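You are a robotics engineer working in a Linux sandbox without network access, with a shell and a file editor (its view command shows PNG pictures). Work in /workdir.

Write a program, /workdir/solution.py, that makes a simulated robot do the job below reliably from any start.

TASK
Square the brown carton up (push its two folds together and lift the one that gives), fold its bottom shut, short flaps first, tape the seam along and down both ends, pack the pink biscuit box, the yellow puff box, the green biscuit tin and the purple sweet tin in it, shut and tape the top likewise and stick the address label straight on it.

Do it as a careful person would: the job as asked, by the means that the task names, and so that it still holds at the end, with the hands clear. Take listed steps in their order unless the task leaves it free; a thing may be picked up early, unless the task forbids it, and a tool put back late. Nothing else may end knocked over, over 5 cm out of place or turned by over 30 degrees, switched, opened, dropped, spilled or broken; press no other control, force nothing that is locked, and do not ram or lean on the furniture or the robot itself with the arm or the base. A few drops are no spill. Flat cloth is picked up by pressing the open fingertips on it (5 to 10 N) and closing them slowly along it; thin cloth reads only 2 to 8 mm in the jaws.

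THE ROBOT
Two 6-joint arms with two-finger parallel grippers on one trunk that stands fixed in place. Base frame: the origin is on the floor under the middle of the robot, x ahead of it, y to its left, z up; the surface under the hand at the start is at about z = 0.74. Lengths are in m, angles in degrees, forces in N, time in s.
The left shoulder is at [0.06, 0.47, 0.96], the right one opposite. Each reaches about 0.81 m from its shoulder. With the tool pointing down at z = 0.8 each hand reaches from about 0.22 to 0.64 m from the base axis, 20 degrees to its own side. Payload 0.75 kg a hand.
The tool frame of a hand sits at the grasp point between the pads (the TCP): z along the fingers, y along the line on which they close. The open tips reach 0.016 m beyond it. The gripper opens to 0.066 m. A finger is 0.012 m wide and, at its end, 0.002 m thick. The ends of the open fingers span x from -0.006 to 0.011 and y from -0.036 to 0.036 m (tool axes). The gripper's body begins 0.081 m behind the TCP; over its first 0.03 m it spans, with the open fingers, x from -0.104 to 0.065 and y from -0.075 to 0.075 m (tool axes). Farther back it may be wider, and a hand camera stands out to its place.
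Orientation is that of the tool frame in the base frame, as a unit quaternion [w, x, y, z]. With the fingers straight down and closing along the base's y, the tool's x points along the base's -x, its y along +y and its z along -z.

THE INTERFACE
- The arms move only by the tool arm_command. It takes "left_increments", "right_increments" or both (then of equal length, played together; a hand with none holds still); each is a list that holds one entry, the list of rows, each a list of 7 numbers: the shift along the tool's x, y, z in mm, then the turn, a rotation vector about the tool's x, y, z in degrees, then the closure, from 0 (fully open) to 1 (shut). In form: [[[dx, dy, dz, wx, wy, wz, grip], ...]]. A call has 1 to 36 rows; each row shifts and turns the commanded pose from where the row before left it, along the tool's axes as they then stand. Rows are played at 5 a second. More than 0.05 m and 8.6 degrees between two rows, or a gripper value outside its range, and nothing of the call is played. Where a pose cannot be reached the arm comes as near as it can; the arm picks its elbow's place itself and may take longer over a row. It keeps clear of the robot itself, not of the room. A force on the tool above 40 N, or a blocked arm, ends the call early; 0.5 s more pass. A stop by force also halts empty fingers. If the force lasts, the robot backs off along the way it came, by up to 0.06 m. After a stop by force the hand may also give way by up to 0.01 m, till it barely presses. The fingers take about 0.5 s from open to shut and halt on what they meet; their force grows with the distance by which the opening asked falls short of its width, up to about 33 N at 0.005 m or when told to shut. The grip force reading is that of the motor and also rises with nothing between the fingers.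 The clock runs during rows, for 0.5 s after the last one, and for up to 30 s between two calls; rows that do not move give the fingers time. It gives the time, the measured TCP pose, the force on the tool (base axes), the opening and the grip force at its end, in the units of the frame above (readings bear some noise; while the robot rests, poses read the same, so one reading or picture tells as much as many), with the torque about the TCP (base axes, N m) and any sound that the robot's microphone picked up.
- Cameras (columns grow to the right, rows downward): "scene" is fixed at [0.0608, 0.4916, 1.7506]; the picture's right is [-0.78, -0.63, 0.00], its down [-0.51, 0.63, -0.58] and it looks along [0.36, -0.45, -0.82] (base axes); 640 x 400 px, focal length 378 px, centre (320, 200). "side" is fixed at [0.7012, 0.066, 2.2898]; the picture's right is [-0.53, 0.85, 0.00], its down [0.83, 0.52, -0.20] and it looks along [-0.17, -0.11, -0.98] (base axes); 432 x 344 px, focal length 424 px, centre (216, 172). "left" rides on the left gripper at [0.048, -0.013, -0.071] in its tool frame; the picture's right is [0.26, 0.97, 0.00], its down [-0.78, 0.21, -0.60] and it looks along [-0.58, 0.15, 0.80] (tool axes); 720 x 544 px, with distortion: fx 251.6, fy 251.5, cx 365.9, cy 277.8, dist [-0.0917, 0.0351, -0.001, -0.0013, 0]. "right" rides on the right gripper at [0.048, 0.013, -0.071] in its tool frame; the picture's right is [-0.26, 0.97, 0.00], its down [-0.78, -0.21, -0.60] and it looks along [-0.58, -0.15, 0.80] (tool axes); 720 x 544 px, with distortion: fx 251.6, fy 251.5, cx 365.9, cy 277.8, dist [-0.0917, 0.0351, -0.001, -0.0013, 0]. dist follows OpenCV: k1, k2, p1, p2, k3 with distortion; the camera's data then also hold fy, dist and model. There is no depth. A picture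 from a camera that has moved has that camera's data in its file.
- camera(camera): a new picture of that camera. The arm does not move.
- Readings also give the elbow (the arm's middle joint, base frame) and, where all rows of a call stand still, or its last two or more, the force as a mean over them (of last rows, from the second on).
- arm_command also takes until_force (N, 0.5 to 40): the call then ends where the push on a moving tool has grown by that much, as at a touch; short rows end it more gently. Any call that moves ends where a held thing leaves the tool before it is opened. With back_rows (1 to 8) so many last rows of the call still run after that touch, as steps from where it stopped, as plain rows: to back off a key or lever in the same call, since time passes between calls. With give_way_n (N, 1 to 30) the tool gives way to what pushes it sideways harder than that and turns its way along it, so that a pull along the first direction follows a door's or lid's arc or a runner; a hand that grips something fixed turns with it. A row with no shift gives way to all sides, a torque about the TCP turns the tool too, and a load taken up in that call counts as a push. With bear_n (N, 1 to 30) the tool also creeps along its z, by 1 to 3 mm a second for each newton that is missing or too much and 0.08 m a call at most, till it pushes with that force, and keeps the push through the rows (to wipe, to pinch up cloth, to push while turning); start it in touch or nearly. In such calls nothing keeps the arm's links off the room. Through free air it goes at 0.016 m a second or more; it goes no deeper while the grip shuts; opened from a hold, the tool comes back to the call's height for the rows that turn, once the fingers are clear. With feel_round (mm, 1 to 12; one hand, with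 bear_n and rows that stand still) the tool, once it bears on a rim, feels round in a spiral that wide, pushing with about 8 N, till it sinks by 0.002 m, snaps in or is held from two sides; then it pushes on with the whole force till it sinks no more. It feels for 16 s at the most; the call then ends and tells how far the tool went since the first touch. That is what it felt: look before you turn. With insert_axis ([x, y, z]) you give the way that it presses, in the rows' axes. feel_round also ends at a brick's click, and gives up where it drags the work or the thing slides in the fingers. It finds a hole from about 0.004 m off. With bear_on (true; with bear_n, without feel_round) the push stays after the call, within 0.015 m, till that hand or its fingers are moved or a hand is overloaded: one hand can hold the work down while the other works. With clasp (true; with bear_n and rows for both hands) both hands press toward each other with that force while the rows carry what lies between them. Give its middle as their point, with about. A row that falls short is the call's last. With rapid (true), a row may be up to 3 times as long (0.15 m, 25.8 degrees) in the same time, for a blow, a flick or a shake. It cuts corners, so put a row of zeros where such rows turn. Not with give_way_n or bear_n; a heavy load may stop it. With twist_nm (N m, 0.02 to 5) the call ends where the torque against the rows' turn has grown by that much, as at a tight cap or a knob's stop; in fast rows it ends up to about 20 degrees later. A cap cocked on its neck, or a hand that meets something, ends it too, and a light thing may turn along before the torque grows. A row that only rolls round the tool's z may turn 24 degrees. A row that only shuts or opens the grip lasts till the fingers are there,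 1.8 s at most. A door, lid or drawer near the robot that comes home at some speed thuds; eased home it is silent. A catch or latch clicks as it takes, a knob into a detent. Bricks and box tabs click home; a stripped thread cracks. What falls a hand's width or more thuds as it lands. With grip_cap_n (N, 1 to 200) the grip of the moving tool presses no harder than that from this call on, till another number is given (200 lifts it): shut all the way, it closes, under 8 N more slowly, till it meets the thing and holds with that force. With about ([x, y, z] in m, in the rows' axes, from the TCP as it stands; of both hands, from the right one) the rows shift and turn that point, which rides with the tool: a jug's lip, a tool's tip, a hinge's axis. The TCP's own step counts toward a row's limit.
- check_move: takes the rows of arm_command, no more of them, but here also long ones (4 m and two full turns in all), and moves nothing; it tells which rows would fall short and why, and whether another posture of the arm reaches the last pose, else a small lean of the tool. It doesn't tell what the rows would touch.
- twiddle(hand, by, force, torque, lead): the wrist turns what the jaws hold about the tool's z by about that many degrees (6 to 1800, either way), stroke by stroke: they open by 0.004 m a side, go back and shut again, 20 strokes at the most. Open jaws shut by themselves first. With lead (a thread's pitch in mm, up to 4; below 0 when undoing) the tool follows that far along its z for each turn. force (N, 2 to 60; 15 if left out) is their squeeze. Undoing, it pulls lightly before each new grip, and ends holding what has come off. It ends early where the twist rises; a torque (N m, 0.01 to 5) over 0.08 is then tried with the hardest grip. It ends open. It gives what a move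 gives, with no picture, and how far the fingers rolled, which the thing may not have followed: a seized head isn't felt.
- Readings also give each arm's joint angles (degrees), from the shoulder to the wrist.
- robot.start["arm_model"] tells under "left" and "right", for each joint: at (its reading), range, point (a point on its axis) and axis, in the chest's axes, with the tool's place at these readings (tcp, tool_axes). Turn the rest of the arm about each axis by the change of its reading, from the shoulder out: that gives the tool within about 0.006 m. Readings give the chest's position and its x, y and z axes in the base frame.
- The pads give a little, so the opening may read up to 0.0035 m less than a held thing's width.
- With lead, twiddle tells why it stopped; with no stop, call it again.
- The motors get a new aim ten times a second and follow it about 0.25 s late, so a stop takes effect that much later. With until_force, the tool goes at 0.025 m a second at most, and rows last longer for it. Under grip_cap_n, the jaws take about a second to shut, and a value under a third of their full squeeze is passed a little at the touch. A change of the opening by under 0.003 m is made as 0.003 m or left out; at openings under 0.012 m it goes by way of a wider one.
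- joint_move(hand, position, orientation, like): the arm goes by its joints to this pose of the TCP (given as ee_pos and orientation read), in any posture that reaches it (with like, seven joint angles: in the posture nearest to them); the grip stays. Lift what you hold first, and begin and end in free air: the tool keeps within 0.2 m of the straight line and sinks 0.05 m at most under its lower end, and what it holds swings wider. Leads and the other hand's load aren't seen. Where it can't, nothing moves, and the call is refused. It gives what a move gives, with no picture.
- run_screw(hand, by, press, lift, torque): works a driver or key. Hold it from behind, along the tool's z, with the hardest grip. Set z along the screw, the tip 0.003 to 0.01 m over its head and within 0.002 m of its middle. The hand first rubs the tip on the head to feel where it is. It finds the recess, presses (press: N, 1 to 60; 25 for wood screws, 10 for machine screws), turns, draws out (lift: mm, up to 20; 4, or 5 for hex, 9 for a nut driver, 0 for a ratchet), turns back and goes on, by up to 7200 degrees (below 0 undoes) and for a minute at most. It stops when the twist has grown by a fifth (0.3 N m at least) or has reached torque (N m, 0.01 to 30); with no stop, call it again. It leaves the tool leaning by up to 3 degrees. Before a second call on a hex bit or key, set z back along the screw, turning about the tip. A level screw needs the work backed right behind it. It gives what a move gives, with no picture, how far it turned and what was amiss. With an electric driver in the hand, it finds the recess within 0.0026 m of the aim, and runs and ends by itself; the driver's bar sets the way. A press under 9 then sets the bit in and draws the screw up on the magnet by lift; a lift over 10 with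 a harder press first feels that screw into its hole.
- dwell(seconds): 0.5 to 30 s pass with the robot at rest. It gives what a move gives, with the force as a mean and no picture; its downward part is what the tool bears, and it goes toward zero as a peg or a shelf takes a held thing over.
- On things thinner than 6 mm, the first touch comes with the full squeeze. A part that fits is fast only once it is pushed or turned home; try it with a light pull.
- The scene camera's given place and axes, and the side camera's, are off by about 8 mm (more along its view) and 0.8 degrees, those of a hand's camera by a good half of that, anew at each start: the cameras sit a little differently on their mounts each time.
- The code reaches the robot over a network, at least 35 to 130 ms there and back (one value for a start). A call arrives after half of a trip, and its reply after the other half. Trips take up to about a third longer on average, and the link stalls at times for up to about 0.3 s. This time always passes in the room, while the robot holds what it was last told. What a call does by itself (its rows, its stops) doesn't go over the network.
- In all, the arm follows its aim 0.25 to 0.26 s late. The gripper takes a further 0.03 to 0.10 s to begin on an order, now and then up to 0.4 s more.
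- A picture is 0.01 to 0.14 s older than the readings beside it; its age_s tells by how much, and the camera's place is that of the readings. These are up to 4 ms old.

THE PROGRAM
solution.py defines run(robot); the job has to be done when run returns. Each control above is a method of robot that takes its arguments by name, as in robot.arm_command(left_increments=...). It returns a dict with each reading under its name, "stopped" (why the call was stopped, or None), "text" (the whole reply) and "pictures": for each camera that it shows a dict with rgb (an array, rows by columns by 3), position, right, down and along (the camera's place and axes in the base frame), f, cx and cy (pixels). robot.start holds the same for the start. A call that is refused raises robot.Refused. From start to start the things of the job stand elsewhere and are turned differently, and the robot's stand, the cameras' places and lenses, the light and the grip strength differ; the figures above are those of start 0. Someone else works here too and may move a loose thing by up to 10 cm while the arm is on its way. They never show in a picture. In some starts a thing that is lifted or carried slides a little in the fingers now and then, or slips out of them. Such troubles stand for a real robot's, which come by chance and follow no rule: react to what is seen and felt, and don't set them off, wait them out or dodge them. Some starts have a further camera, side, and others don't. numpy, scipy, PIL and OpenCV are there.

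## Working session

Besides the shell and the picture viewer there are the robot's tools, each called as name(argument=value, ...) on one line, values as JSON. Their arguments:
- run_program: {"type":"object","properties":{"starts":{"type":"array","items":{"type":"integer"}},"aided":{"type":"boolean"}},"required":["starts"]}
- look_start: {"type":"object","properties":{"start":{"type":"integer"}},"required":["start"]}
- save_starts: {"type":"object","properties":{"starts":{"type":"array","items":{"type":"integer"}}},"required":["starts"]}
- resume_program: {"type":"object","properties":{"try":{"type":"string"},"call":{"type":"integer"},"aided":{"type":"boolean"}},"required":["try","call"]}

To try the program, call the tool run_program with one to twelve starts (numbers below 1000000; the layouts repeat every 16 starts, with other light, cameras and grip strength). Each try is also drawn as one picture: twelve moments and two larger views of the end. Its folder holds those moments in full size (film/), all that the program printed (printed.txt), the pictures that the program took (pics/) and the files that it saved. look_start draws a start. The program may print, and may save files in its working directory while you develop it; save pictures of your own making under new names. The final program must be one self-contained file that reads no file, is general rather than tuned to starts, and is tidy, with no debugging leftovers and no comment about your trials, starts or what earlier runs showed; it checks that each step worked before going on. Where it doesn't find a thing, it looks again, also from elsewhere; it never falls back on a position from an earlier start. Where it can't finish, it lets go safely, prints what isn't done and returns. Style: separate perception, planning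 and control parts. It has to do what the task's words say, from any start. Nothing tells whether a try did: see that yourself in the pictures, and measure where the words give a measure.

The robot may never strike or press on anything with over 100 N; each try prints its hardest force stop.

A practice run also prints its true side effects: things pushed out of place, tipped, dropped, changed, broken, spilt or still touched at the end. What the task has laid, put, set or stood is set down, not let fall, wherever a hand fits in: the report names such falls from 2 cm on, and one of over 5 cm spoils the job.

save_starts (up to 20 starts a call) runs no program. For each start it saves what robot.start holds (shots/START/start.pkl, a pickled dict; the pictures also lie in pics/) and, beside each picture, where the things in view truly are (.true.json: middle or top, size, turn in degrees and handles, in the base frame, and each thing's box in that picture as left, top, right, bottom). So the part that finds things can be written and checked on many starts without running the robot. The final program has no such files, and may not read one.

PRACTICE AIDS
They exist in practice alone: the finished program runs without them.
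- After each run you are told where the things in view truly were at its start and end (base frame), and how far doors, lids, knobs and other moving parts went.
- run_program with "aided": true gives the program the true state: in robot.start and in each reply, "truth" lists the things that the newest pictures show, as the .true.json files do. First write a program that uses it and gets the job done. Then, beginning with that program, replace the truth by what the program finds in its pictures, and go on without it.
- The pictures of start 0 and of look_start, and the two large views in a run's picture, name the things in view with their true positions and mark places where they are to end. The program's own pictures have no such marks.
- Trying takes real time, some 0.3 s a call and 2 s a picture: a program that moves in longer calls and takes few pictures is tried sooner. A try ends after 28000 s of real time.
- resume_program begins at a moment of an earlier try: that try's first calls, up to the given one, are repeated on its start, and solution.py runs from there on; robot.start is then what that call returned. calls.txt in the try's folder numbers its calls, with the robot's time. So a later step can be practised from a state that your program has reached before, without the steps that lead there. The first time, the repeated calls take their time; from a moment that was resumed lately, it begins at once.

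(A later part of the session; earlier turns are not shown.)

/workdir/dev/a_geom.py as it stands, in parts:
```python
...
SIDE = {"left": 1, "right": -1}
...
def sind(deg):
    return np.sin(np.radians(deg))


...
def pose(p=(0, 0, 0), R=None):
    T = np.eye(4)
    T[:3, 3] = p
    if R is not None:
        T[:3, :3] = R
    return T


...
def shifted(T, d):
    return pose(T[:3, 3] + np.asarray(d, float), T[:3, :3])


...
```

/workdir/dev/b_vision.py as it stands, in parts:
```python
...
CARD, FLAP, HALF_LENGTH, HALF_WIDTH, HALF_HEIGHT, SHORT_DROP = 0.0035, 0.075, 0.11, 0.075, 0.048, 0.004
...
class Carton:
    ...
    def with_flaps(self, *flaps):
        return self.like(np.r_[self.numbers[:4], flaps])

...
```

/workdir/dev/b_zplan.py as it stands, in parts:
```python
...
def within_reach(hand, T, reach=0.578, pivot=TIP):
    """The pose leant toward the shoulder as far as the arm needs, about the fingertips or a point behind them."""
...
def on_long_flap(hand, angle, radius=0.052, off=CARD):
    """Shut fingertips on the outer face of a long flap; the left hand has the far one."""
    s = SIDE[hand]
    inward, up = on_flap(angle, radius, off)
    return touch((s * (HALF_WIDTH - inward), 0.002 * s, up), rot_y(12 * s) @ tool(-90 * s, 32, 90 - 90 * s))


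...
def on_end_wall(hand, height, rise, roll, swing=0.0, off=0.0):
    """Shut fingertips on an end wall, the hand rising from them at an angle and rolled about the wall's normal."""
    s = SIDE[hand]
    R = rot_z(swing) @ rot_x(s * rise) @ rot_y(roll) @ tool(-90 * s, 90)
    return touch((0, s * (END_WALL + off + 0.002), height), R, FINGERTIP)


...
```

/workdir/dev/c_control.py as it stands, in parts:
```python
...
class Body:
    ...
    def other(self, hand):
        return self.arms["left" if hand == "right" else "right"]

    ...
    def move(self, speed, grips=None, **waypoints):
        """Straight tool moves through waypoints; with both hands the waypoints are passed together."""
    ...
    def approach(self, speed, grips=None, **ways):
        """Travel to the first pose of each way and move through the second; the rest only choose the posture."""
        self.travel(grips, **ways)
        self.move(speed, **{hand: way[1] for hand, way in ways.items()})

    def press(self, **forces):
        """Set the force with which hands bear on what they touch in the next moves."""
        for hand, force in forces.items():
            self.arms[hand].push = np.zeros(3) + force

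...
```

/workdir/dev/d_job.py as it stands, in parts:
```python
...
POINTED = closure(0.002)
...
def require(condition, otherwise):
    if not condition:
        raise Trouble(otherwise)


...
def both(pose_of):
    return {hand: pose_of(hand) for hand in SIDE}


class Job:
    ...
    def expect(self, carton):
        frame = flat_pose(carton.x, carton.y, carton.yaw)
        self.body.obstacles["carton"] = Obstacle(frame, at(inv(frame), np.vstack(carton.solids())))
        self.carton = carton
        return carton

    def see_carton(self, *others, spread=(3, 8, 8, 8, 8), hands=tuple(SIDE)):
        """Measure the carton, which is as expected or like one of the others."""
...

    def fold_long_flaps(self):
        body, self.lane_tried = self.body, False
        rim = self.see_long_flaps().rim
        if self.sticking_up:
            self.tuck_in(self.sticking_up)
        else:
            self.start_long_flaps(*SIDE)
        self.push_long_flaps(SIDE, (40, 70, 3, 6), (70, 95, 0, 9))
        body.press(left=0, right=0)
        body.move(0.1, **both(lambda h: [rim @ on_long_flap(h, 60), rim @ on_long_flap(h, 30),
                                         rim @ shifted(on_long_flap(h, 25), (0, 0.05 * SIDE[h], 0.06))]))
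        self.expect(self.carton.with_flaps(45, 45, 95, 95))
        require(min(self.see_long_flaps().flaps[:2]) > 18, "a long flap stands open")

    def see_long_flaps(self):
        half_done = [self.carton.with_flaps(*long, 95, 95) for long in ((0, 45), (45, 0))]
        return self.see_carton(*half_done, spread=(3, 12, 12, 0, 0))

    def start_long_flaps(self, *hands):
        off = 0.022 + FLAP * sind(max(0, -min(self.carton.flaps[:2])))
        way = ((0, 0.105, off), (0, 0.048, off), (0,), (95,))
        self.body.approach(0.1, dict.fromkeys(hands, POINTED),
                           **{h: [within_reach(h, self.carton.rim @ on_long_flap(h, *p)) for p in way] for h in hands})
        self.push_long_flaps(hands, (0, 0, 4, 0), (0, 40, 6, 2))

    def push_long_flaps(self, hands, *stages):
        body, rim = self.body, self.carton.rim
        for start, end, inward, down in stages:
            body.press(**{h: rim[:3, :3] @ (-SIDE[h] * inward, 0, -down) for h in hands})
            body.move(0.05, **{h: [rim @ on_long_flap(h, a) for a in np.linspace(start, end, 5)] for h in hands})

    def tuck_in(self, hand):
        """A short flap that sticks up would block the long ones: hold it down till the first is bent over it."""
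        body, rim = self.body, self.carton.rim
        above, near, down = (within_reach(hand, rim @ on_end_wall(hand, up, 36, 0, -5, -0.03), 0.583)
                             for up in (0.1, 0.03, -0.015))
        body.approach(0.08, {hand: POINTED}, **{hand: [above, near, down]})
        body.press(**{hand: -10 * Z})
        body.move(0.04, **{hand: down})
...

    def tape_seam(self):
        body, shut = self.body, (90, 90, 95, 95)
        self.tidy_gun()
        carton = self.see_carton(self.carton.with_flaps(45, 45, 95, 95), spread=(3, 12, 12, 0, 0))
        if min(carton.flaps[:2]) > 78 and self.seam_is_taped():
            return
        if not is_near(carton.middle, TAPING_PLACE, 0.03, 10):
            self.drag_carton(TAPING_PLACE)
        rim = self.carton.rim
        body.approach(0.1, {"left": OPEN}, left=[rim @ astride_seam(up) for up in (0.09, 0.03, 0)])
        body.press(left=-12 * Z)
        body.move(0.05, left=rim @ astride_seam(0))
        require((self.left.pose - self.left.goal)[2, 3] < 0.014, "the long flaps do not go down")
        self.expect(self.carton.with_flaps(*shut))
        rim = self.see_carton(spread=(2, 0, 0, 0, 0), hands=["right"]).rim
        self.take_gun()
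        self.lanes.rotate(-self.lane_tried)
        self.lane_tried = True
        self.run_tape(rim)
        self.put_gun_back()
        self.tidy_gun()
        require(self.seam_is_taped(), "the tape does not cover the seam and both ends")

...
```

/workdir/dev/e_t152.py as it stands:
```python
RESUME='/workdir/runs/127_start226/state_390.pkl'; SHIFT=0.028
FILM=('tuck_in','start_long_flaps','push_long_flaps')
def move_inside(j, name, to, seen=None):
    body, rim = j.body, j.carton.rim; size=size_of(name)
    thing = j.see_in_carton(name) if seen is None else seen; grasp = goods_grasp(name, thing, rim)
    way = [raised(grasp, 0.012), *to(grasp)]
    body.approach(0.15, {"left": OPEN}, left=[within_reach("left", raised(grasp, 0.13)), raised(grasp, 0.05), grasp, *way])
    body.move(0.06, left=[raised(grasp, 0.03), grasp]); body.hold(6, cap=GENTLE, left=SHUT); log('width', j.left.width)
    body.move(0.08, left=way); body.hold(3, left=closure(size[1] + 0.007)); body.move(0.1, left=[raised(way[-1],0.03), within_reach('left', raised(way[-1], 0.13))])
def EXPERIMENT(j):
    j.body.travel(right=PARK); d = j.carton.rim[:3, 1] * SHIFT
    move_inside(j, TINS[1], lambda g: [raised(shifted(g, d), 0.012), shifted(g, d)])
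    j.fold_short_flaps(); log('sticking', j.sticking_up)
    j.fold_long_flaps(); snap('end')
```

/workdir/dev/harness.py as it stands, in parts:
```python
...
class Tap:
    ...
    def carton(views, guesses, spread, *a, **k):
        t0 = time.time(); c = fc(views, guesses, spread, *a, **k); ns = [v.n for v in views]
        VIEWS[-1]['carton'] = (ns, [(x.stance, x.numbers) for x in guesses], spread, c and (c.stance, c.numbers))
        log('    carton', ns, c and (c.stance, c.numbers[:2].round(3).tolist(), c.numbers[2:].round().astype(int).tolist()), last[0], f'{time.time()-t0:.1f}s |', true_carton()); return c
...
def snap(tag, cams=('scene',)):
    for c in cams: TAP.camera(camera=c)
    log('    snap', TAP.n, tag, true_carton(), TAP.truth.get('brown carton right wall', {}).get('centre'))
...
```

```bash
cd /workdir/dev; PYTHONPATH=. python3 - <<'E'
src=open('d_job.py').read()
a=src.index("    def fold_long_flaps(self):"); b=src.index("    def tape_seam(self):")
new='''    def fold_long_flaps(self):
        body, rim, self.lane_tried = self.body, self.see_long_flaps().rim, False
        if self.sticking_up:
            self.tuck_in(self.sticking_up)
        self.bend_long_flaps([self.sticking_up] if self.sticking_up else SIDE)
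        body.press(left=0, right=0)
        body.move(0.1, **both(lambda h: [rim @ on_long_flap(h, 60), rim @ on_long_flap(h, 30),
                                         rim @ shifted(on_long_flap(h, 25), (0, 0.05 * SIDE[h], 0.06))]))
        self.expect(self.carton.with_flaps(45, 45, 95, 95))
        require(min(self.see_long_flaps().flaps[:2]) > 18, "a long flap stands open")

    def see_long_flaps(self):
        half_done = [self.carton.with_flaps(*long, 95, 95) for long in ((0, 45), (45, 0))]
        return self.see_carton(*half_done, spread=(3, 12, 12, 0, 0))

    def bend_long_flaps(self, hands):
        body, rim = self.body, self.carton.rim
        off = 0.022 + FLAP * sind(max(0, -min(self.carton.flaps[:2])))
        way = ((0, 0.105, off), (0, 0.048, off), (0,), (95,))
        body.approach(0.1, dict.fromkeys(hands, POINTED),
                      **{h: [within_reach(h, rim @ on_long_flap(h, *place)) for place in way] for h in hands})
        for start, end, inward, down in ((0, 0, 4, 0), (0, 40, 6, 2), (40, 70, 3, 6), (70, 95, 0, 9)):
            body.press(**{h: rim[:3, :3] @ (-SIDE[h] * inward, 0, -down) for h in hands})
            body.move(0.05, **{h: [rim @ on_long_flap(h, a) for a in np.linspace(start, end, 5)] for h in hands})

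    def tuck_in(self, hand):
        """A short flap that sticks up would block the long ones: hold it down while the other hand shuts one on it."""
        body, aside = self.body, self.carton.rim @ pose(0.035 * SIDE[hand] * X)
        above, near, down = (within_reach(hand, aside @ on_end_wall(hand, up, 36, 0, 0, -0.03), 0.583)
                             for up in (0.1, 0.04, -0.012))
        body.approach(0.08, {hand: POINTED}, **{hand: [above, near, down]})
        body.press(**{hand: -10 * Z})
        body.move(0.04, **{hand: down})
        self.bend_long_flaps([body.other(hand).hand])
        body.press(**{hand: 0})
        body.move(0.08, **{hand: above})

'''
open('d_job.py','w').write(src[:a]+new+src[b:])
E
sed -i "s/^FILM=.*/FILM=('tuck_in','bend_long_flaps','fold_long_flaps')/" e_t152.py
python3 - <<'E'
s=open('/workdir/dev/e_t152.py').read()
s=s.replace("j.fold_long_flaps(); snap('end')","j.fold_long_flaps(); snap('end'); j.tape_seam(); snap('taped')")
open('/workdir/dev/e_t152.py','w').write(s)
E
./mk e_t152.py
```

```text
(no output)
```

resume_program(try="127_start226", call=390, aided=true)

```text
start 226: the program ran to its end; ended at 868 s after 143 calls; force stops 0; side effects: none; picture: runs/153_start226/film.png
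truly, at the start (base frame, m): brown carton middle [0.45, 0.045, 0.742], turned -90.0 degrees; pink biscuit box middle [0.372, 0.39, 0.766], turned -90.0 degrees; brown carton inside top [0.407, 0.045, 0.818], turned -90.0 degrees; yellow puff box middle [0.468, 0.39, 0.766], turned -90.0 degrees; green biscuit tin middle [0.372, 0.282, 0.766], turned -90.0 degrees; purple sweet tin middle [0.468, 0.282, 0.766], turned -90.0 degrees; address label middle [0.654, -0.345, 0.815], turned -90.0 degrees; brown carton back bottom flap middle [0.363, -0.105, 0.751], turned to 0.0 degrees (shut 90.0, open 0.0); brown carton front bottom flap middle [0.363, 0.045, 0.742], turned to 0.0 degrees (shut 90.0, open 0.0); brown carton right bottom flap middle [0.367, -0.14, 0.744], turned to -0.0 degrees (shut 90.0, open 0.0); brown carton left bottom flap middle [0.367, 0.08, 0.748], turned to 0.0 degrees (shut 90.0, open 0.0); order board middle [0.42, 0.345, 0.744], turned -90.0 degrees; brown carton back wall middle [0.449, -0.105, 0.751], turned to 178.0 degrees (shut 90.0, open 0.0); brown carton right wall middle [0.449, -0.14, 0.744], turned to 2.0 degrees (shut 90.0, open 0.0); brown carton left wall middle [0.45, 0.08, 0.748], turned to 2.0 degrees (shut 90.0, open 0.0); brown carton back top flap middle [0.536, -0.105, 0.751], turned to 0.0 degrees (shut 90.0, open 0.0)
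truly, at the end (base frame, m): brown carton middle [0.463, 0.009, 0.79], turned -39.0 degrees; pink biscuit box middle [0.442, -0.022, 0.765], turned -37.0 degrees; brown carton inside top [0.415, -0.051, 0.748], turned -39.0 degrees; green biscuit tin middle [0.439, -0.029, 0.802], turned -39.0 degrees; address label middle [0.654, -0.345, 0.815], turned -90.0 degrees; brown carton left top flap middle [0.361, -0.006, 0.834], turned to 89.9 degrees (shut 90.0, open 0.0); brown carton right top flap middle [0.474, -0.101, 0.828], turned to 99.6 degrees (shut 90.0, open 0.0); brown carton left wall middle [0.33, 0.017, 0.79], turned to 87.5 degrees (shut 90.0, open 0.0); brown carton right wall middle [0.505, -0.123, 0.79], turned to 87.5 degrees (shut 90.0, open 0.0); brown carton back top flap middle [0.396, -0.085, 0.838], turned to 90.2 degrees (shut 90.0, open 0.0); brown carton front top flap middle [0.439, -0.021, 0.838], turned to 90.2 degrees (shut 90.0, open 0.0); brown carton back wall middle [0.372, -0.115, 0.79], turned to 92.5 degrees (shut 90.0, open 0.0); brown carton right bottom flap middle [0.474, -0.1, 0.745], turned to 89.7 degrees (shut 90.0, open 0.0); brown carton left bottom flap middle [0.361, -0.006, 0.745], turned to 89.7 degrees (shut 90.0, open 0.0); blue tape gun middle [0.459, -0.373, 0.769], turned 9.0 degrees; label feeder middle [0.68, -0.345, 0.777], turned -90.0 degrees
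truly, parts that move: brown carton back bottom flap turns from 90 (shut) to 0 (open) degrees: 0 at the start, 0 to 90.4 on the way, 90 at the end; brown carton front bottom flap turns from 90 (shut) to 0 (open) degrees: 0 at the start, 0 to 90.4 on the way, 90 at the end; brown carton right bottom flap turns from 90 (shut) to 0 (open) degrees: -0 at the start, -0 to 90.1 on the way, 89.7 at the end; brown carton left bottom flap turns from 90 (shut) to 0 (open) degrees: 0 at the start, 0 to 90.1 on the way, 89.7 at the end; brown carton back wall turns from 90 (shut) to 0 (open) degrees: 178 at the start, 92.5 to 178 on the way, 92.5 at the end; brown carton right wall turns from 90 (shut) to 0 (open) degrees: 2 at the start, 2 to 87.5 on the way, 87.5 at the end; brown carton left wall turns from 90 (shut) to 0 (open) degrees: 2 at the start, 2 to 87.5 on the way, 87.5 at the end; brown carton back top flap turns from 90 (shut) to 0 (open) degrees: 0 at the start, -33.1 to 90.6 on the way, 90.2 at the end
```

```bash
cd /workdir/dev; cut -c1-240 /workdir/runs/153_start226/log.txt | grep -v '^  File\|^    [a-z].*(\|\^\^\|held thing' | sed -E 's/tilt 90|(bbf|fbf|lbf|rbf|bw|lw|rw)[=~][0-9]+ //g' | head -60
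```

```text
  > see_in_carton purple sweet tin call 391 t=634
width 0.0543
  > fold_short_flaps  call 401 t=648
sticking left
  > fold_long_flaps  call 423 t=696
  > see_long_flaps  call 423 t=696
  > tuck_in left call 427 t=698
    snap 429 tuck_in mid [ 0.414 -0.057  0.79 ] yaw 49.0  btf=-33 ftf=-32 ltf=60 rtf=100  [0.498, -0.13, 0.79]
    snap 431 tuck_in mid [ 0.414 -0.057  0.79 ] yaw 49.0  btf=-33 ftf=-32 ltf=60 rtf=100  [0.498, -0.13, 0.79]
    snap 433 tuck_in mid [ 0.414 -0.057  0.79 ] yaw 49.0  btf=-33 ftf=-32 ltf=100 rtf=100  [0.498, -0.13, 0.79]
  > bend_long_flaps  call 433 t=704
    snap 435 bend_long_flaps mid [ 0.414 -0.057  0.79 ] yaw 49.0  btf=-33 ftf=-32 ltf=100 rtf=100  [0.498, -0.13, 0.79]
    snap 437 bend_long_flaps mid [ 0.414 -0.057  0.79 ] yaw 49.0  btf=-33 ftf=-32 ltf=100 rtf=100  [0.498, -0.13, 0.79]
    snap 439 bend_long_flaps mid [ 0.414 -0.057  0.79 ] yaw 49.0  btf=9 ftf=-32 ltf=100 rtf=100  [0.498, -0.13, 0.79]
    snap 441 bend_long_flaps mid [ 0.416 -0.053  0.79 ] yaw 51.0  btf=37 ftf=-32 ltf=100 rtf=100  [0.504, -0.123, 0.79]
    snap 443 bend_long_flaps mid [ 0.416 -0.053  0.79 ] yaw 51.0  btf=68 ftf=-32 ltf=100 rtf=100  [0.504, -0.123, 0.79]
    snap 445 bend_long_flaps mid [ 0.416 -0.053  0.79 ] yaw 51.0  btf=91 ftf=-32 ltf=100 rtf=100  [0.504, -0.123, 0.79]
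    snap 447 tuck_in mid [ 0.416 -0.053  0.79 ] yaw 51.0  btf=90 ftf=-32 ltf=90 rtf=100  [0.504, -0.123, 0.79]
  > bend_long_flaps  call 447 t=717
    snap 449 bend_long_flaps mid [ 0.416 -0.053  0.79 ] yaw 51.0  btf=90 ftf=-32 ltf=90 rtf=100  [0.504, -0.123, 0.79]
    snap 451 bend_long_flaps mid [ 0.416 -0.053  0.79 ] yaw 51.0  btf=90 ftf=-32 ltf=90 rtf=100  [0.504, -0.123, 0.79]
    snap 453 bend_long_flaps mid [ 0.416 -0.053  0.79 ] yaw 51.0  btf=90 ftf=16 ltf=90 rtf=100  [0.504, -0.123, 0.79]
    snap 455 bend_long_flaps mid [ 0.416 -0.053  0.79 ] yaw 51.0  btf=90 ftf=51 ltf=90 rtf=100  [0.504, -0.123, 0.79]
    snap 457 bend_long_flaps mid [ 0.416 -0.053  0.79 ] yaw 51.0  btf=90 ftf=74 ltf=90 rtf=100  [0.504, -0.123, 0.79]
    snap 459 bend_long_flaps mid [ 0.416 -0.053  0.79 ] yaw 51.0  btf=90 ftf=90 ltf=90 rtf=100  [0.504, -0.123, 0.79]
    snap 461 fold_long_flaps mid [ 0.416 -0.053  0.79 ] yaw 51.0  btf=53 ftf=45 ltf=89 rtf=100  [0.504, -0.123, 0.79]
  > see_long_flaps  call 461 t=730
    snap 466 end mid [ 0.416 -0.053  0.79 ] yaw 51.0  btf=53 ftf=45 ltf=89 rtf=100  [0.504, -0.123, 0.79]
  > tape_seam  call 466 t=735
  > tidy_gun  call 466 t=735
  > take_gun  call 476 t=743
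  > run_tape  call 488 t=771
      ! 493 777.6 heard: rip
      ! 494 778.6 heard: rip
      ! 498 788.5 heard: rip
      ! 499 789.8 heard: rip
      ! 500 792.0 heard: rip
      ! 504 800.9 heard: rip
      ! 505 803.1 heard: rip, rip
      ! 506 805.5 heard: rip
      ! 510 815.4 heard: rip
      ! 513 818.2 heard: rip
      ! 514 822.7 heard: snap
  > put_gun_back  call 517 t=832
  > tidy_gun  call 523 t=848
  > seam_is_taped  call 526 t=856
    tape 529 #########################################################################################################
    tape 529 ##########
    tape 532 #########################################################################################################
    tape 532 ##########
    snap 533 taped mid [ 0.418 -0.053  0.79 ] yaw 51.0  btf=90 ftf=90 ltf=90 rtf=100  [0.505, -0.123, 0.79]
end 533 868.2 mid [ 0.418 -0.053  0.79 ] yaw 51.0  btf=90 ftf=90 ltf=90 rtf=100 
```

```bash
cd /workdir/dev; ls; diff bak6/b_zplan.py b_zplan.py; diff bak6/d_job.py d_job.py; cat dv.py
```

```text
a_geom.py
b_vision.py
b_zplan.py
bak
bak2
bak3
bak4
bak5
bak6
base0.py
c_control.py
cal.pkl
cal0.py
cal1.py
cal2.py
cal3.py
cals.pkl
d_job.py
drop
dry.py
dry2.py
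dv.py
e1.py
e10.py
e11.py
e12.py
e13.py
e14.py
e2.py
e3.py
e4.py
e5.py
e6.py
e7.py
e8.py
e9.py
e_t150.py
e_t151.py
e_t152.py
ed.py
ends.py
final_134.py
final_147.py
final_150.py
fr.py
fr2.py
gl
gs.txt
gunout_f.pkl
gunout_n.pkl
gunset.pkl
harness.py
hyp0.pkl
hyp1.pkl
last
lg
mk
mont.py
mv.py
old_d_task.txt
old_harness.txt
q1.py
q10.py
q11.py
q12.py
q13.py
q14.py
q15.py
q16.py
q17.py
q18.py
q19.py
q2.py
q20.py
q21.py
q22.py
q23.py
q24.py
q25.py
q26.py
q27.py
q28.py
q29.py
q3.py
q30.py
q31.py
q32.py
q33.py
q34.py
q35.py
q36.py
q37.py
q38.py
q39.py
q4.py
q40.py
q41.py
q5.py
q6.py
q7.py
q8.py
q9.py
rl
seams.py
sm
stiff.py
t.py
t1.py
t2.py
t3.py
x1.py
x10.py
x11.py
x12.py
x13.py
x14.py
x15.py
x2.py
x3.py
x4.py
x5.py
x6.py
x7.py
x8.py
x9.py
z_run.py
364,367c364,373
<     """Ways along the table to an end, straight or bowed, turning early or late."""
<     return [[shifted(pose(blend(gun, end, t)[:3, 3], blend(gun, end, t ** delay)[:3, :3]),
<                      np.array((x, y, 0)) * sind(180 * t)) for t in np.linspace(0, 1, 13)]
<             for x in (0, -0.04, 0.04) for y in (0, -0.04, 0.04) for delay in (1, 0.5, 2)]
---
>     """Ways along the table to an end: straight or bowed, turning early or late, and by half a turn either way."""
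>     turn = wrap(heading(end[:3, 0]) - heading(gun[:3, 0]))
> 
>     def frame(t, bow, delay, detour):
>         R = rot_z(detour * t ** delay) @ blend(gun, end, t ** delay)[:3, :3]
>         return pose(blend(gun, end, t)[:3, 3] + sind(180 * t) * np.array(bow), R)
> 
>     return [[frame(t, (x, y, 0), delay, detour) for t in np.linspace(0, 1, 13)]
>             for detour in ((0, -360 * np.sign(turn)) if abs(turn) > 135 else (0,))
>             for x in (0, -0.04, 0.04, -0.08) for y in (0, -0.04, 0.04) for delay in (1, 0.5, 2)]
28,29c28,29
< BOTH_OPEN = dict.fromkeys(SIDE, OPEN)
< BOTH_POINTED = dict.fromkeys(SIDE, closure(0.002))
---
> POINTED = closure(0.002)
> BOTH_OPEN, BOTH_POINTED = dict.fromkeys(SIDE, OPEN), dict.fromkeys(SIDE, POINTED)
61a62
>         self.sticking_up = None         # the end at which the goods kept a short flap from being creased fully
289a291,295
>         def crease(hand):
>             """How far below level the inner finger holds its flap."""
>             depth = (rim @ over_short_wall(hand, 0.04, 0) - body.arms[hand].pose)[2, 3]
>             return np.degrees(np.arctan2(depth, body.arms[hand].width - 2 * CARD))
> 
299a306
>         self.sticking_up = min(SIDE, key=crease) if min(map(crease, SIDE)) < 62 else None
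313,319c320,323
<         body, rim, self.lane_tried = self.body, self.carton.rim, False
<         off = 0.022 + FLAP * sind(max(0, -min(self.carton.flaps[:2])))
<         way = ((0, 0.105, off), (0, 0.048, off), (0,), (95,))
<         body.approach(0.1, BOTH_POINTED, **both(lambda h: [within_reach(h, rim @ on_long_flap(h, *p)) for p in way]))
<         for start, end, inward, down in ((0, 0, 4, 0), (0, 40, 6, 2), (40, 70, 3, 6), (70, 95, 0, 9)):
<             self.push_both(rim, (-inward, 0, -down), (inward, 0, -down))
<             body.move(0.05, **both(lambda h: [rim @ on_long_flap(h, a) for a in np.linspace(start, end, 5)]))
---
>         body, rim, self.lane_tried = self.body, self.see_long_flaps().rim, False
>         if self.sticking_up:
>             self.tuck_in(self.sticking_up)
>         self.bend_long_flaps([self.sticking_up] if self.sticking_up else SIDE)
323a328,330
>         require(min(self.see_long_flaps().flaps[:2]) > 18, "a long flap stands open")
> 
>     def see_long_flaps(self):
325,326c332,354
<         carton = self.see_carton(*half_done, spread=(3, 12, 12, 0, 0))
<         require(min(carton.flaps[:2]) > 18, "a long flap stands open")
---
>         return self.see_carton(*half_done, spread=(3, 12, 12, 0, 0))
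> 
>     def bend_long_flaps(self, hands):
>         body, rim = self.body, self.carton.rim
>         off = 0.022 + FLAP * sind(max(0, -min(self.carton.flaps[:2])))
>         way = ((0, 0.105, off), (0, 0.048, off), (0,), (95,))
>         body.approach(0.1, dict.fromkeys(hands, POINTED),
>                       **{h: [within_reach(h, rim @ on_long_flap(h, *place)) for place in way] for h in hands})
>         for start, end, inward, down in ((0, 0, 4, 0), (0, 40, 6, 2), (40, 70, 3, 6), (70, 95, 0, 9)):
>             body.press(**{h: rim[:3, :3] @ (-SIDE[h] * inward, 0, -down) for h in hands})
>             body.move(0.05, **{h: [rim @ on_long_flap(h, a) for a in np.linspace(start, end, 5)] for h in hands})
> 
>     def tuck_in(self, hand):
>         """A short flap that sticks up would block the long ones: hold it down while the other hand shuts one on it."""
>         body, aside = self.body, self.carton.rim @ pose(0.035 * SIDE[hand] * X)
>         above, near, down = (within_reach(hand, aside @ on_end_wall(hand, up, 36, 0, 0, -0.03), 0.583)
>                              for up in (0.1, 0.04, -0.012))
>         body.approach(0.08, {hand: POINTED}, **{hand: [above, near, down]})
>         body.press(**{hand: -10 * Z})
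>         body.move(0.04, **{hand: down})
>         self.bend_long_flaps([body.other(hand).hand])
>         body.press(**{hand: 0})
>         body.move(0.08, **{hand: above})
450c478
<         body.move(0.08, {"left": closure(0.002)}, left=[rim @ beside_seam(0.03), rim @ beside_seam(0.008)])
---
>         body.move(0.08, {"left": POINTED}, left=[rim @ beside_seam(0.03), rim @ beside_seam(0.008)])
707,708c735,737
<         else:
<             raise Trouble(f"the fingers do not pass round the {name}")
---
>         else:       # stopped short everywhere, the fingers may be standing on what the thing lies on
>             poses = [T @ pose(-0.01 * Z) for T in poses]
>             body.move(0.05, **{hand: [before[-1], poses[0]]})
import pickle,glob,sys,warnings; warnings.simplefilter("ignore")
exec(open('/workdir/dev/a_geom.py').read())
for f in sorted(glob.glob('/workdir/dev/b_*.py')): exec(open(f).read())
exec(open('/workdir/dev/c_control.py').read())
for f in sorted(glob.glob('/workdir/dev/d_*.py')): exec(open(f).read())
np.set_printoptions(precision=3,suppress=True,linewidth=200)
def proj(p,T,X):
    c=(np.asarray(X)-T[:3,3])@T[:3,:3]; x=c[...,0]/c[...,2]; y=c[...,1]/c[...,2]
    if 'dist' in p:
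        k1,k2,p1,p2,k3=p['dist']; r=x*x+y*y; f=1+k1*r+k2*r*r
        x,y=x*f+2*p1*x*y+p2*(r+2*x*x), y*f+p1*(r+2*y*y)+2*p2*x*y
    u=np.stack([p['f']*x+p['cx'],p.get('fy',p['f'])*y+p['cy']],-1); u[c[...,2]<0.005]=-1e4; return u
def ortho_view(p,T,o,ex,ey,ra,rb,res,grid=0.01,gamma=0.55):
    a=np.arange(ra[0],ra[1],res); b=np.arange(rb[1],rb[0],-res)
    P=np.asarray(o)+a[None,:,None]*np.asarray(ex)+b[:,None,None]*np.asarray(ey); u=proj(p,T,P).astype(np.float32)
    im=cv2.remap(p['rgb'],u[...,0],u[...,1],cv2.INTER_CUBIC); im=(255*(im/255.)**gamma).astype(np.uint8); ov=im.copy()
    for g in np.arange(np.ceil(ra[0]/grid)*grid,ra[1],grid):
        x=int(round((g-ra[0])/res)); cv2.line(ov,(x,0),(x,len(b)),(255,0,0),1); cv2.putText(im,f'{g*1000:.0f}',(x+1,10),0,0.33,(255,255,0),1)
    for g in np.arange(np.ceil(rb[0]/grid)*grid,rb[1],grid):
        y=int(round((rb[1]-g)/res)); cv2.line(ov,(0,y),(len(a),y),(255,0,0),1); cv2.putText(im,f'{g*1000:.0f}',(1,y-1),0,0.33,(255,255,0),1)
    return cv2.addWeighted(im,0.7,ov,0.3,0)
def show(ims,cols=3,out='/workdir/v/a.png'):
    h=max(i.shape[0] for i in ims);w=max(i.shape[1] for i in ims);cols=min(cols,len(ims)); W=np.zeros((h*-(-len(ims)//cols),w*cols,3),np.uint8)
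    for k,i in enumerate(ims): W[k//cols*h:k//cols*h+i.shape[0],k%cols*w:k%cols*w+i.shape[1]]=i
    cv2.imwrite(out,W[:,:,::-1])
def load(pat):
    f=sorted(glob.glob('/workdir/runs/'+pat))[-1]; p,arms,truth=pickle.load(open(f,'rb')); c=f[:-4].split('_')[-1]
    tcp={h:forward(h,a[0]+a[1]) for h,a in arms.items()}
    T=tcp[c]@arms[c][2] if c in arms else pose(p['position'],square_up(np.c_[p['right'],p['down'],p['along']]))
    return p,T,tcp,truth
def mkview(d,arm):
    arm.read=d['read']; v=View(d['picture'],arm); v.d=d; return v
def overlay(v,solids,ev=None,camera=None,scale=0.6):
    p=v.d['picture']; K=np.array([[p['f'],0,p['cx']],[0,p['fy'],p['cy']],[0,0,1]]); im=cv2.undistort(p['rgb'],K,np.array(p['dist']))
    im=(255*(im/255.)**0.75).astype(np.uint8)
    if solids:
        px,hs=hulls_of(v,solids,camera); m=paint([px[h] for h in hs],im.shape[:2]); cs,_=cv2.findContours(m,cv2.RETR_LIST,cv2.CHAIN_APPROX_NONE); cv2.drawContours(im,cs,-1,(255,0,0),1)
        if ev is not None:
            for t in Outline(v,ev,solids,camera,4).target: cv2.circle(im,tuple(np.int32(t+0.5).tolist()),2,(0,0,255),-1)
    return cv2.resize(im[::-1,::-1],None,fx=scale,fy=scale,interpolation=cv2.INTER_AREA)
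def flat_true(t):
    t=t['brown carton']; yaw=t['yaw']+90; c=np.array(t['centre'])-rot_z(yaw)@(0,0.075,0); return Carton('lying',c[0],c[1],yaw,88)
def data(s):
    D=pickle.load(open(f'/workdir/runs/076_start{s}/data.pkl','rb')); arms={h:Arm(h) for h in SIDE}; C=pickle.load(open('/workdir/dev/cals.pkl','rb'))[s]
    for h in arms: arms[h].__dict__.update(C[h])
    return D,arms
import json
def revive(o):
    if isinstance(o, tuple) and o and isinstance(o[0], str) and o[0] == '@':
        c = globals()[o[1]]; x = Arm('left') if c is Arm else c.__new__(c); x.__dict__.update(revive(o[2]))
        if c is Arm and np.ndim(x.blind) == 1: x.blind = np.unpackbits(x.blind).reshape(544, 720) > 0
        return x
    return {k: revive(v) for k, v in o.items()} if isinstance(o, dict) else o
class Run:
    def __init__(s,pat='[0-9]*'):
        s.d=sorted(glob.glob('/workdir/runs/'+pat+'*/'))[-1]; s.rec,vs=pickle.load(open(s.d+'rec.pkl','rb')); s.vs={v['n']:v for v in vs}
        s.job=revive(pickle.load(open(s.d+'state_end.pkl','rb'))[2]); s.arms=s.job.body.arms
        pics=sorted((f for f in glob.glob(s.d+'pics/*.png') if '/000_' not in f),key=lambda f:int(f.split('/')[-1].split('_')[0]))
        ns=[int(l.split()[0]) for l in open(s.d+'calls.txt') if l.split()[-1]=='camera']; s.pic=dict(zip(ns[::-1],pics[::-1]))
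    def view(s,n):
        d=dict(s.vs[n]); f=s.pic[n][:-4]; p=json.load(open(f+'.json')); p['rgb']=cv2.imread(f+'.png')[:,:,::-1].copy(); d['picture']=p
        a=s.arms[d['hand']]; a.read=d['read']; v=View(p,a,d['in_the_way']); v.d=d; return v
    def moves(s,a,b):
        for n,t,w,r,H in s.rec:
            if a<=n<=b: print(n,f'{t:.0f}',w,r[0] or '',*[f"| {h[0]} {x['pose'][:3,3]} e{((x['pose']-x['goal'])[:3,3]*1000).round().astype(int)} P{x['push'].round().astype(int)} w{x['width']}" for h,x in H.items()])
def evim(ev,scale=0.6): return cv2.resize(np.uint8(np.repeat(ev[::-1,::-1,None],3,2)*127+128),None,fx=scale,fy=scale,interpolation=cv2.INTER_AREA)
def taping(pat,k=0):
    R=Run(pat); L=open(R.d+'log.txt').read().split('\n'); st=[int(l.split('call')[1].split()[0]) for l in L if '> run_tape' in l][k]
    heard={int(l.split()[1]):l.split('heard: ')[1] for l in L if 'heard' in l}
    c=revive(pickle.load(open(R.d+f'state_{st:03d}.pkl','rb'))[2]).carton; out=[]
    for n,t,w,_,H in R.rec:
        if st+3<n<st+24 and w[0]=='run_tape':
            if 'right' in H:
                P,G=(inv(c.rim)@H['right'][k]@inv(GUN_GRASP)@ROLLER for k in ('pose','goal')); out.append(f"{n} {(P[:3,3]*1000).round().astype(int)} e{((P-G)[:3,3]*1000).round().astype(int)} p{-np.degrees(np.arctan2(P[2,0],P[1,0])):.0f} w{H['right']['width']*1000:.1f} {heard.get(n,'')}")
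            else: out.append(f"{n} L e{((inv(c.rim)@H['left']['pose']-inv(c.rim)@H['left']['goal'])[:3,3]*1000).round().astype(int)}")
    print(pat,' | '.join(out).replace('[ ','[').replace('  ',' '))
def taping(pat,k=0,F=False):
    R=Run(pat); L=open(R.d+'log.txt').read().split('\n'); st=[int(l.split('call')[1].split()[0]) for l in L if '> run_tape' in l][k]
    heard={int(l.split()[1]):l.split('heard: ')[1] for l in L if 'heard' in l}
    c=revive(pickle.load(open(R.d+f'state_{st:03d}.pkl','rb'))[2]).carton; out=[]
    for n,t,w,_,H in R.rec:
        if n>st+3:
            if w[0]=='put_gun_back': break
            if 'right' in H:
                P,G=(inv(c.rim)@H['right'][k]@inv(GUN_GRASP)@ROLLER for k in ('pose','goal')); i=lambda v:','.join(str(int(round(x))) for x in v)
                out.append(f"{n} {i(P[:3,3]*1000)} e{i((P-G)[1:3,3]*1000)} p{-np.degrees(np.arctan2(P[2,0],P[1,0])):.0f} w{H['right']['width']*1000:.1f} {heard.get(n,'')}"+(f" F{i(c.rim[:3,:3].T@H['right']['F'])}" if F else ''))
    print(pat,' | '.join(out).replace('  ',' '))
```

```bash
cd /workdir/dev; sed -n 290,420p b_zplan.py; grep -n "gun_dragging\|gun_sliding\|obstacles_among" *.py | grep -v "^final\|^q\|^x"; cat e_t152.py
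```

```text
    before_flaps[2, 3] = over_carton[2, 3]
    return [within_reach("left", T) for T in (raised(grasp, 0.055), before_flaps)]


def gun_raising(lying):
    """Hand poses that stand the gun up while its nose stays on the table."""
    nose = at(lying, GUN_NOSE)
    upright = pose(nose, rot_z(heading(lying[:3, 0]) / 2 + 145) @ rot_y(-30)) @ inv(ROLLER)
    poses = []
    for t in np.linspace(0.1, 1, 13):
        R = blend(lying, upright, t)[:3, :3]
        poses.append(touch(nose + Z * 0.013 * np.sqrt(max(0, 1 - R[2, 2] ** 2)), R, GUN_NOSE) @ GUN_GRASP)
    return poses


def gun_grasp(gun, offsets):
    """The grasp of the lying gun's handle, leant as little as the wrist allows, and a pose above it."""
    for lean in range(6, 14):
        grasp = gun @ pose(GUN_GRASP[:3, 3], rot_x(lean) @ GUN_GRASP[:3, :3])
        if any(room_in_joints(flipped, offsets) > 3 for flipped in postures("right", grasp)[1:]):
            break
    return grasp, gun @ pose(GUN_GRASP[:3, 3], rot_x(lean + 6) @ GUN_GRASP[:3, :3]) @ pose(-0.13 * Z)


def obstacles_among(things):
    here = np.eye(4)
    solids = {GUN: zip(gun_shape(here), (False, True)), LABEL: [([(-0.057, -0.06, -0.075), (0.086, 0.06, 0)], False)],
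              **{name: [(*goods_shape(name, here), name in TINS)] for name in GOODS}}
    return [Obstacle(place, *solid) for name, place in things.items() for solid in solids[name]]


def room_at(place, hand_poses, things):
    """How far half-shut hands, posed in a frame, keep from the things on the table."""
    outer_faces = (HAND_OUTLINE[:, 2] > -0.065) & (np.abs(HAND_OUTLINE[:, 1]) > 0.03)
    half_shut = HAND_OUTLINE - 0.022 * np.outer(outer_faces * np.sign(HAND_OUTLINE[:, 1]), Y)
    points = np.vstack([at(place @ T, half_shut) for T in hand_poses])
    return min(obstacle.distance(points) for obstacle in obstacles_among(things))


def roomiest(places, hand_poses, things):
    """The first place at which the hands have room enough, or else the best."""
    return max(places, key=lambda place: min(0.016, room_at(place, hand_poses, things)))


# Ways of a thing that has fallen, each a list of its frames:

def grips_on(name, thing):
    """Hand poses in a thing's frame: across toppled goods; on the gun's handle, or on its roll while on edge."""
    if name in GOODS:
        down = -thing[2, :3]
        point = -size_of(name)[2] / 2 * Z - (np.abs(down) @ size_of(name) / 2 - 0.018) * down
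        return [touch(point, aim_tool(down, np.cross(down, z)), FINGERTIP) for z in (Z, -Z)]
    if is_on_edge(thing):
        downs = [unit(-np.sign(thing[2, 1]) * Y - plumb * thing[2, :3]) for plumb in (0.7, 0)]
        return [touch(GUN_HUB - 0.026 * down, aim_tool(down, x), FINGERTIP) for down in downs for x in (X, -X)]
    past_plate = 0 if lies_properly(thing) else 0.03
    return [pose(GUN_GRASP[:3, 3] - past_plate * X, tool(0, 180 * (thing[2, 2] < 0), roll)) for roll in (180, 0)]


def freest_first(name, ways, obstacles):
    """The ways, sorted by how well the thing and the hand on it keep clear of obstacles."""
    start = ways[0][0]
    own = [at(inv(start), np.vstack(gun_shape(start))), GUN_NOSE * (1, 1, 0)] if name == GUN else box_shape(np.eye(4))
    outline = np.vstack([*own, *(at(grip, HAND_OUTLINE) for grip in grips_on(name, start))])

    def crowding(way):
        points = np.array([at(frame, outline) for frame in way])
        gaps = np.min([obstacle.distance(points) for obstacle in (PLATFORM, BRINK, *obstacles)], axis=0)
        return np.sum(np.maximum(0.015 - gaps, 0))

    return sorted(ways, key=crowding)


def gun_sliding(gun, end):
    """Ways along the table to an end: straight or bowed, turning early or late, and by half a turn either way."""
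    turn = wrap(heading(end[:3, 0]) - heading(gun[:3, 0]))

    def frame(t, bow, delay, detour):
        R = rot_z(detour * t ** delay) @ blend(gun, end, t ** delay)[:3, :3]
        return pose(blend(gun, end, t)[:3, 3] + sind(180 * t) * np.array(bow), R)

    return [[frame(t, (x, y, 0), delay, detour) for t in np.linspace(0, 1, 13)]
            for detour in ((0, -360 * np.sign(turn)) if abs(turn) > 135 else (0,))
            for x in (0, -0.04, 0.04, -0.08) for y in (0, -0.04, 0.04) for delay in (1, 0.5, 2)]


def gun_dragging(gun, end, obstacles):
    """The gun's freest way to an end, and then ever shorter parts of it. If it leans, the grip takes half the lean."""
    gun = about(at(gun, GUN_GRASP[:3, 3]), rot_vec(32 * np.cross(gun[:3, 2], end[:3, 2]))) @ gun
    way = freest_first(GUN, gun_sliding(gun, end), obstacles)[0]
    return [way[:count] for count in range(len(way), 2, -2)]


def gun_rolling(overturned):
    """The overturned gun's way up onto the rim of its roll."""
    rim = at(overturned, (0.035, 0.065, 0.027))
    return [[about(rim, rot_vec(overturned[:3, 0] * angle)) @ overturned for angle in np.linspace(0, 84, 8)]]


def gun_righting(gun, home, obstacles):
    """Ways that carry the gun, as it stands on edge, to a free place near home and lean it far toward its side."""
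    ways, hub = [], at(gun, GUN_HUB)
    for yaw in sorted(range(-180, 180, 30), key=abs):
        for place in ((home[0, 3] + x, y, 0) for x in (0.02, -0.02) for y in (-0.41, -0.36, -0.46)):
            upright = pose(place, rot_z(yaw - heading(gun[:3, 0]))) @ pose(-hub * (1, 1, 0)) @ gun
            foot, axis = at(upright, GUN_HUB - 0.026 * Z) - 0.055 * Z, np.cross(upright[:3, 2], Z)
            ways.append([gun, *(raised(blend(gun, upright, t), 0.012) for t in np.linspace(0, 1, 7)),
                         *(raised(about(foot, rot_vec(axis * a)) @ upright, 0.006) for a in (20, 40, 55, 80, 90))])
    return [way[:-2] for way in freest_first(GUN, ways, obstacles)]


def goods_righting(name, thing, home, obstacles):
    """Ways that carry a toppled box or tin to its home and lean it there toward its bottom."""
    ways, height, half = [], size_of(name)[2], np.abs(thing[2, :3]) @ size_of(name) / 2
    foot = -height * Z - half * thing[2, :3]
    for yaw in sorted(range(-180, 180, 30), key=abs):
        turned = rot_z(yaw) @ thing[:3, :3]
        edge = home[:3, 3] + half * turned[:, 2] + (0.003 - height) * Z
        level, leant = (touch(edge, rot_vec(np.cross(turned[:, 2], Z) * a) @ turned, foot) for a in (0, 52))
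        lifted = [blend(thing, level, t) for t in np.linspace(0, 1, 5)] + [blend(level, leant, 0.5), leant]
        ways.append([thing, *(raised(frame, 0.055) for frame in lifted), leant])
    return freest_first(name, ways, obstacles)


def crowding_by(carton, grasp):
    """By how much the hand comes nearer to the carton than it should."""
    return max(0.0, 0.01 - carton.distance(at(grasp, HAND_OUTLINE)))


def leading(name, ways, arm, carton):
    """The end of the first way that the hand can lead a thing along, and the hand's poses before and on that way."""
b_zplan.py:314:def obstacles_among(things):
b_zplan.py:326:    return min(obstacle.distance(points) for obstacle in obstacles_among(things))
b_zplan.py:363:def gun_sliding(gun, end):
b_zplan.py:376:def gun_dragging(gun, end, obstacles):
b_zplan.py:379:    way = freest_first(GUN, gun_sliding(gun, end), obstacles)[0]
d_job.py:424:        obstacles = [self.body.obstacles["carton"], *obstacles_among({LABEL: self.things[LABEL]})]
d_job.py:431:                self.lead(GUN, gun_dragging(gun, place, obstacles), HANDLE_WIDTHS)
d_job.py:625:        others = obstacles_among({other: self.things[other] for other in GOODS[GOODS.index(name) + 1:]})
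RESUME='/workdir/runs/127_start226/state_390.pkl'; SHIFT=0.028
FILM=('tuck_in','bend_long_flaps','fold_long_flaps')
def move_inside(j, name, to, seen=None):
    body, rim = j.body, j.carton.rim; size=size_of(name)
    thing = j.see_in_carton(name) if seen is None else seen; grasp = goods_grasp(name, thing, rim)
    way = [raised(grasp, 0.012), *to(grasp)]
    body.approach(0.15, {"left": OPEN}, left=[within_reach("left", raised(grasp, 0.13)), raised(grasp, 0.05), grasp, *way])
    body.move(0.06, left=[raised(grasp, 0.03), grasp]); body.hold(6, cap=GENTLE, left=SHUT); log('width', j.left.width)
    body.move(0.08, left=way); body.hold(3, left=closure(size[1] + 0.007)); body.move(0.1, left=[raised(way[-1],0.03), within_reach('left', raised(way[-1], 0.13))])
def EXPERIMENT(j):
    j.body.travel(right=PARK); d = j.carton.rim[:3, 1] * SHIFT
    move_inside(j, TINS[1], lambda g: [raised(shifted(g, d), 0.012), shifted(g, d)])
    j.fold_short_flaps(); log('sticking', j.sticking_up)
    j.fold_long_flaps(); snap('end'); j.tape_seam(); snap('taped')
```

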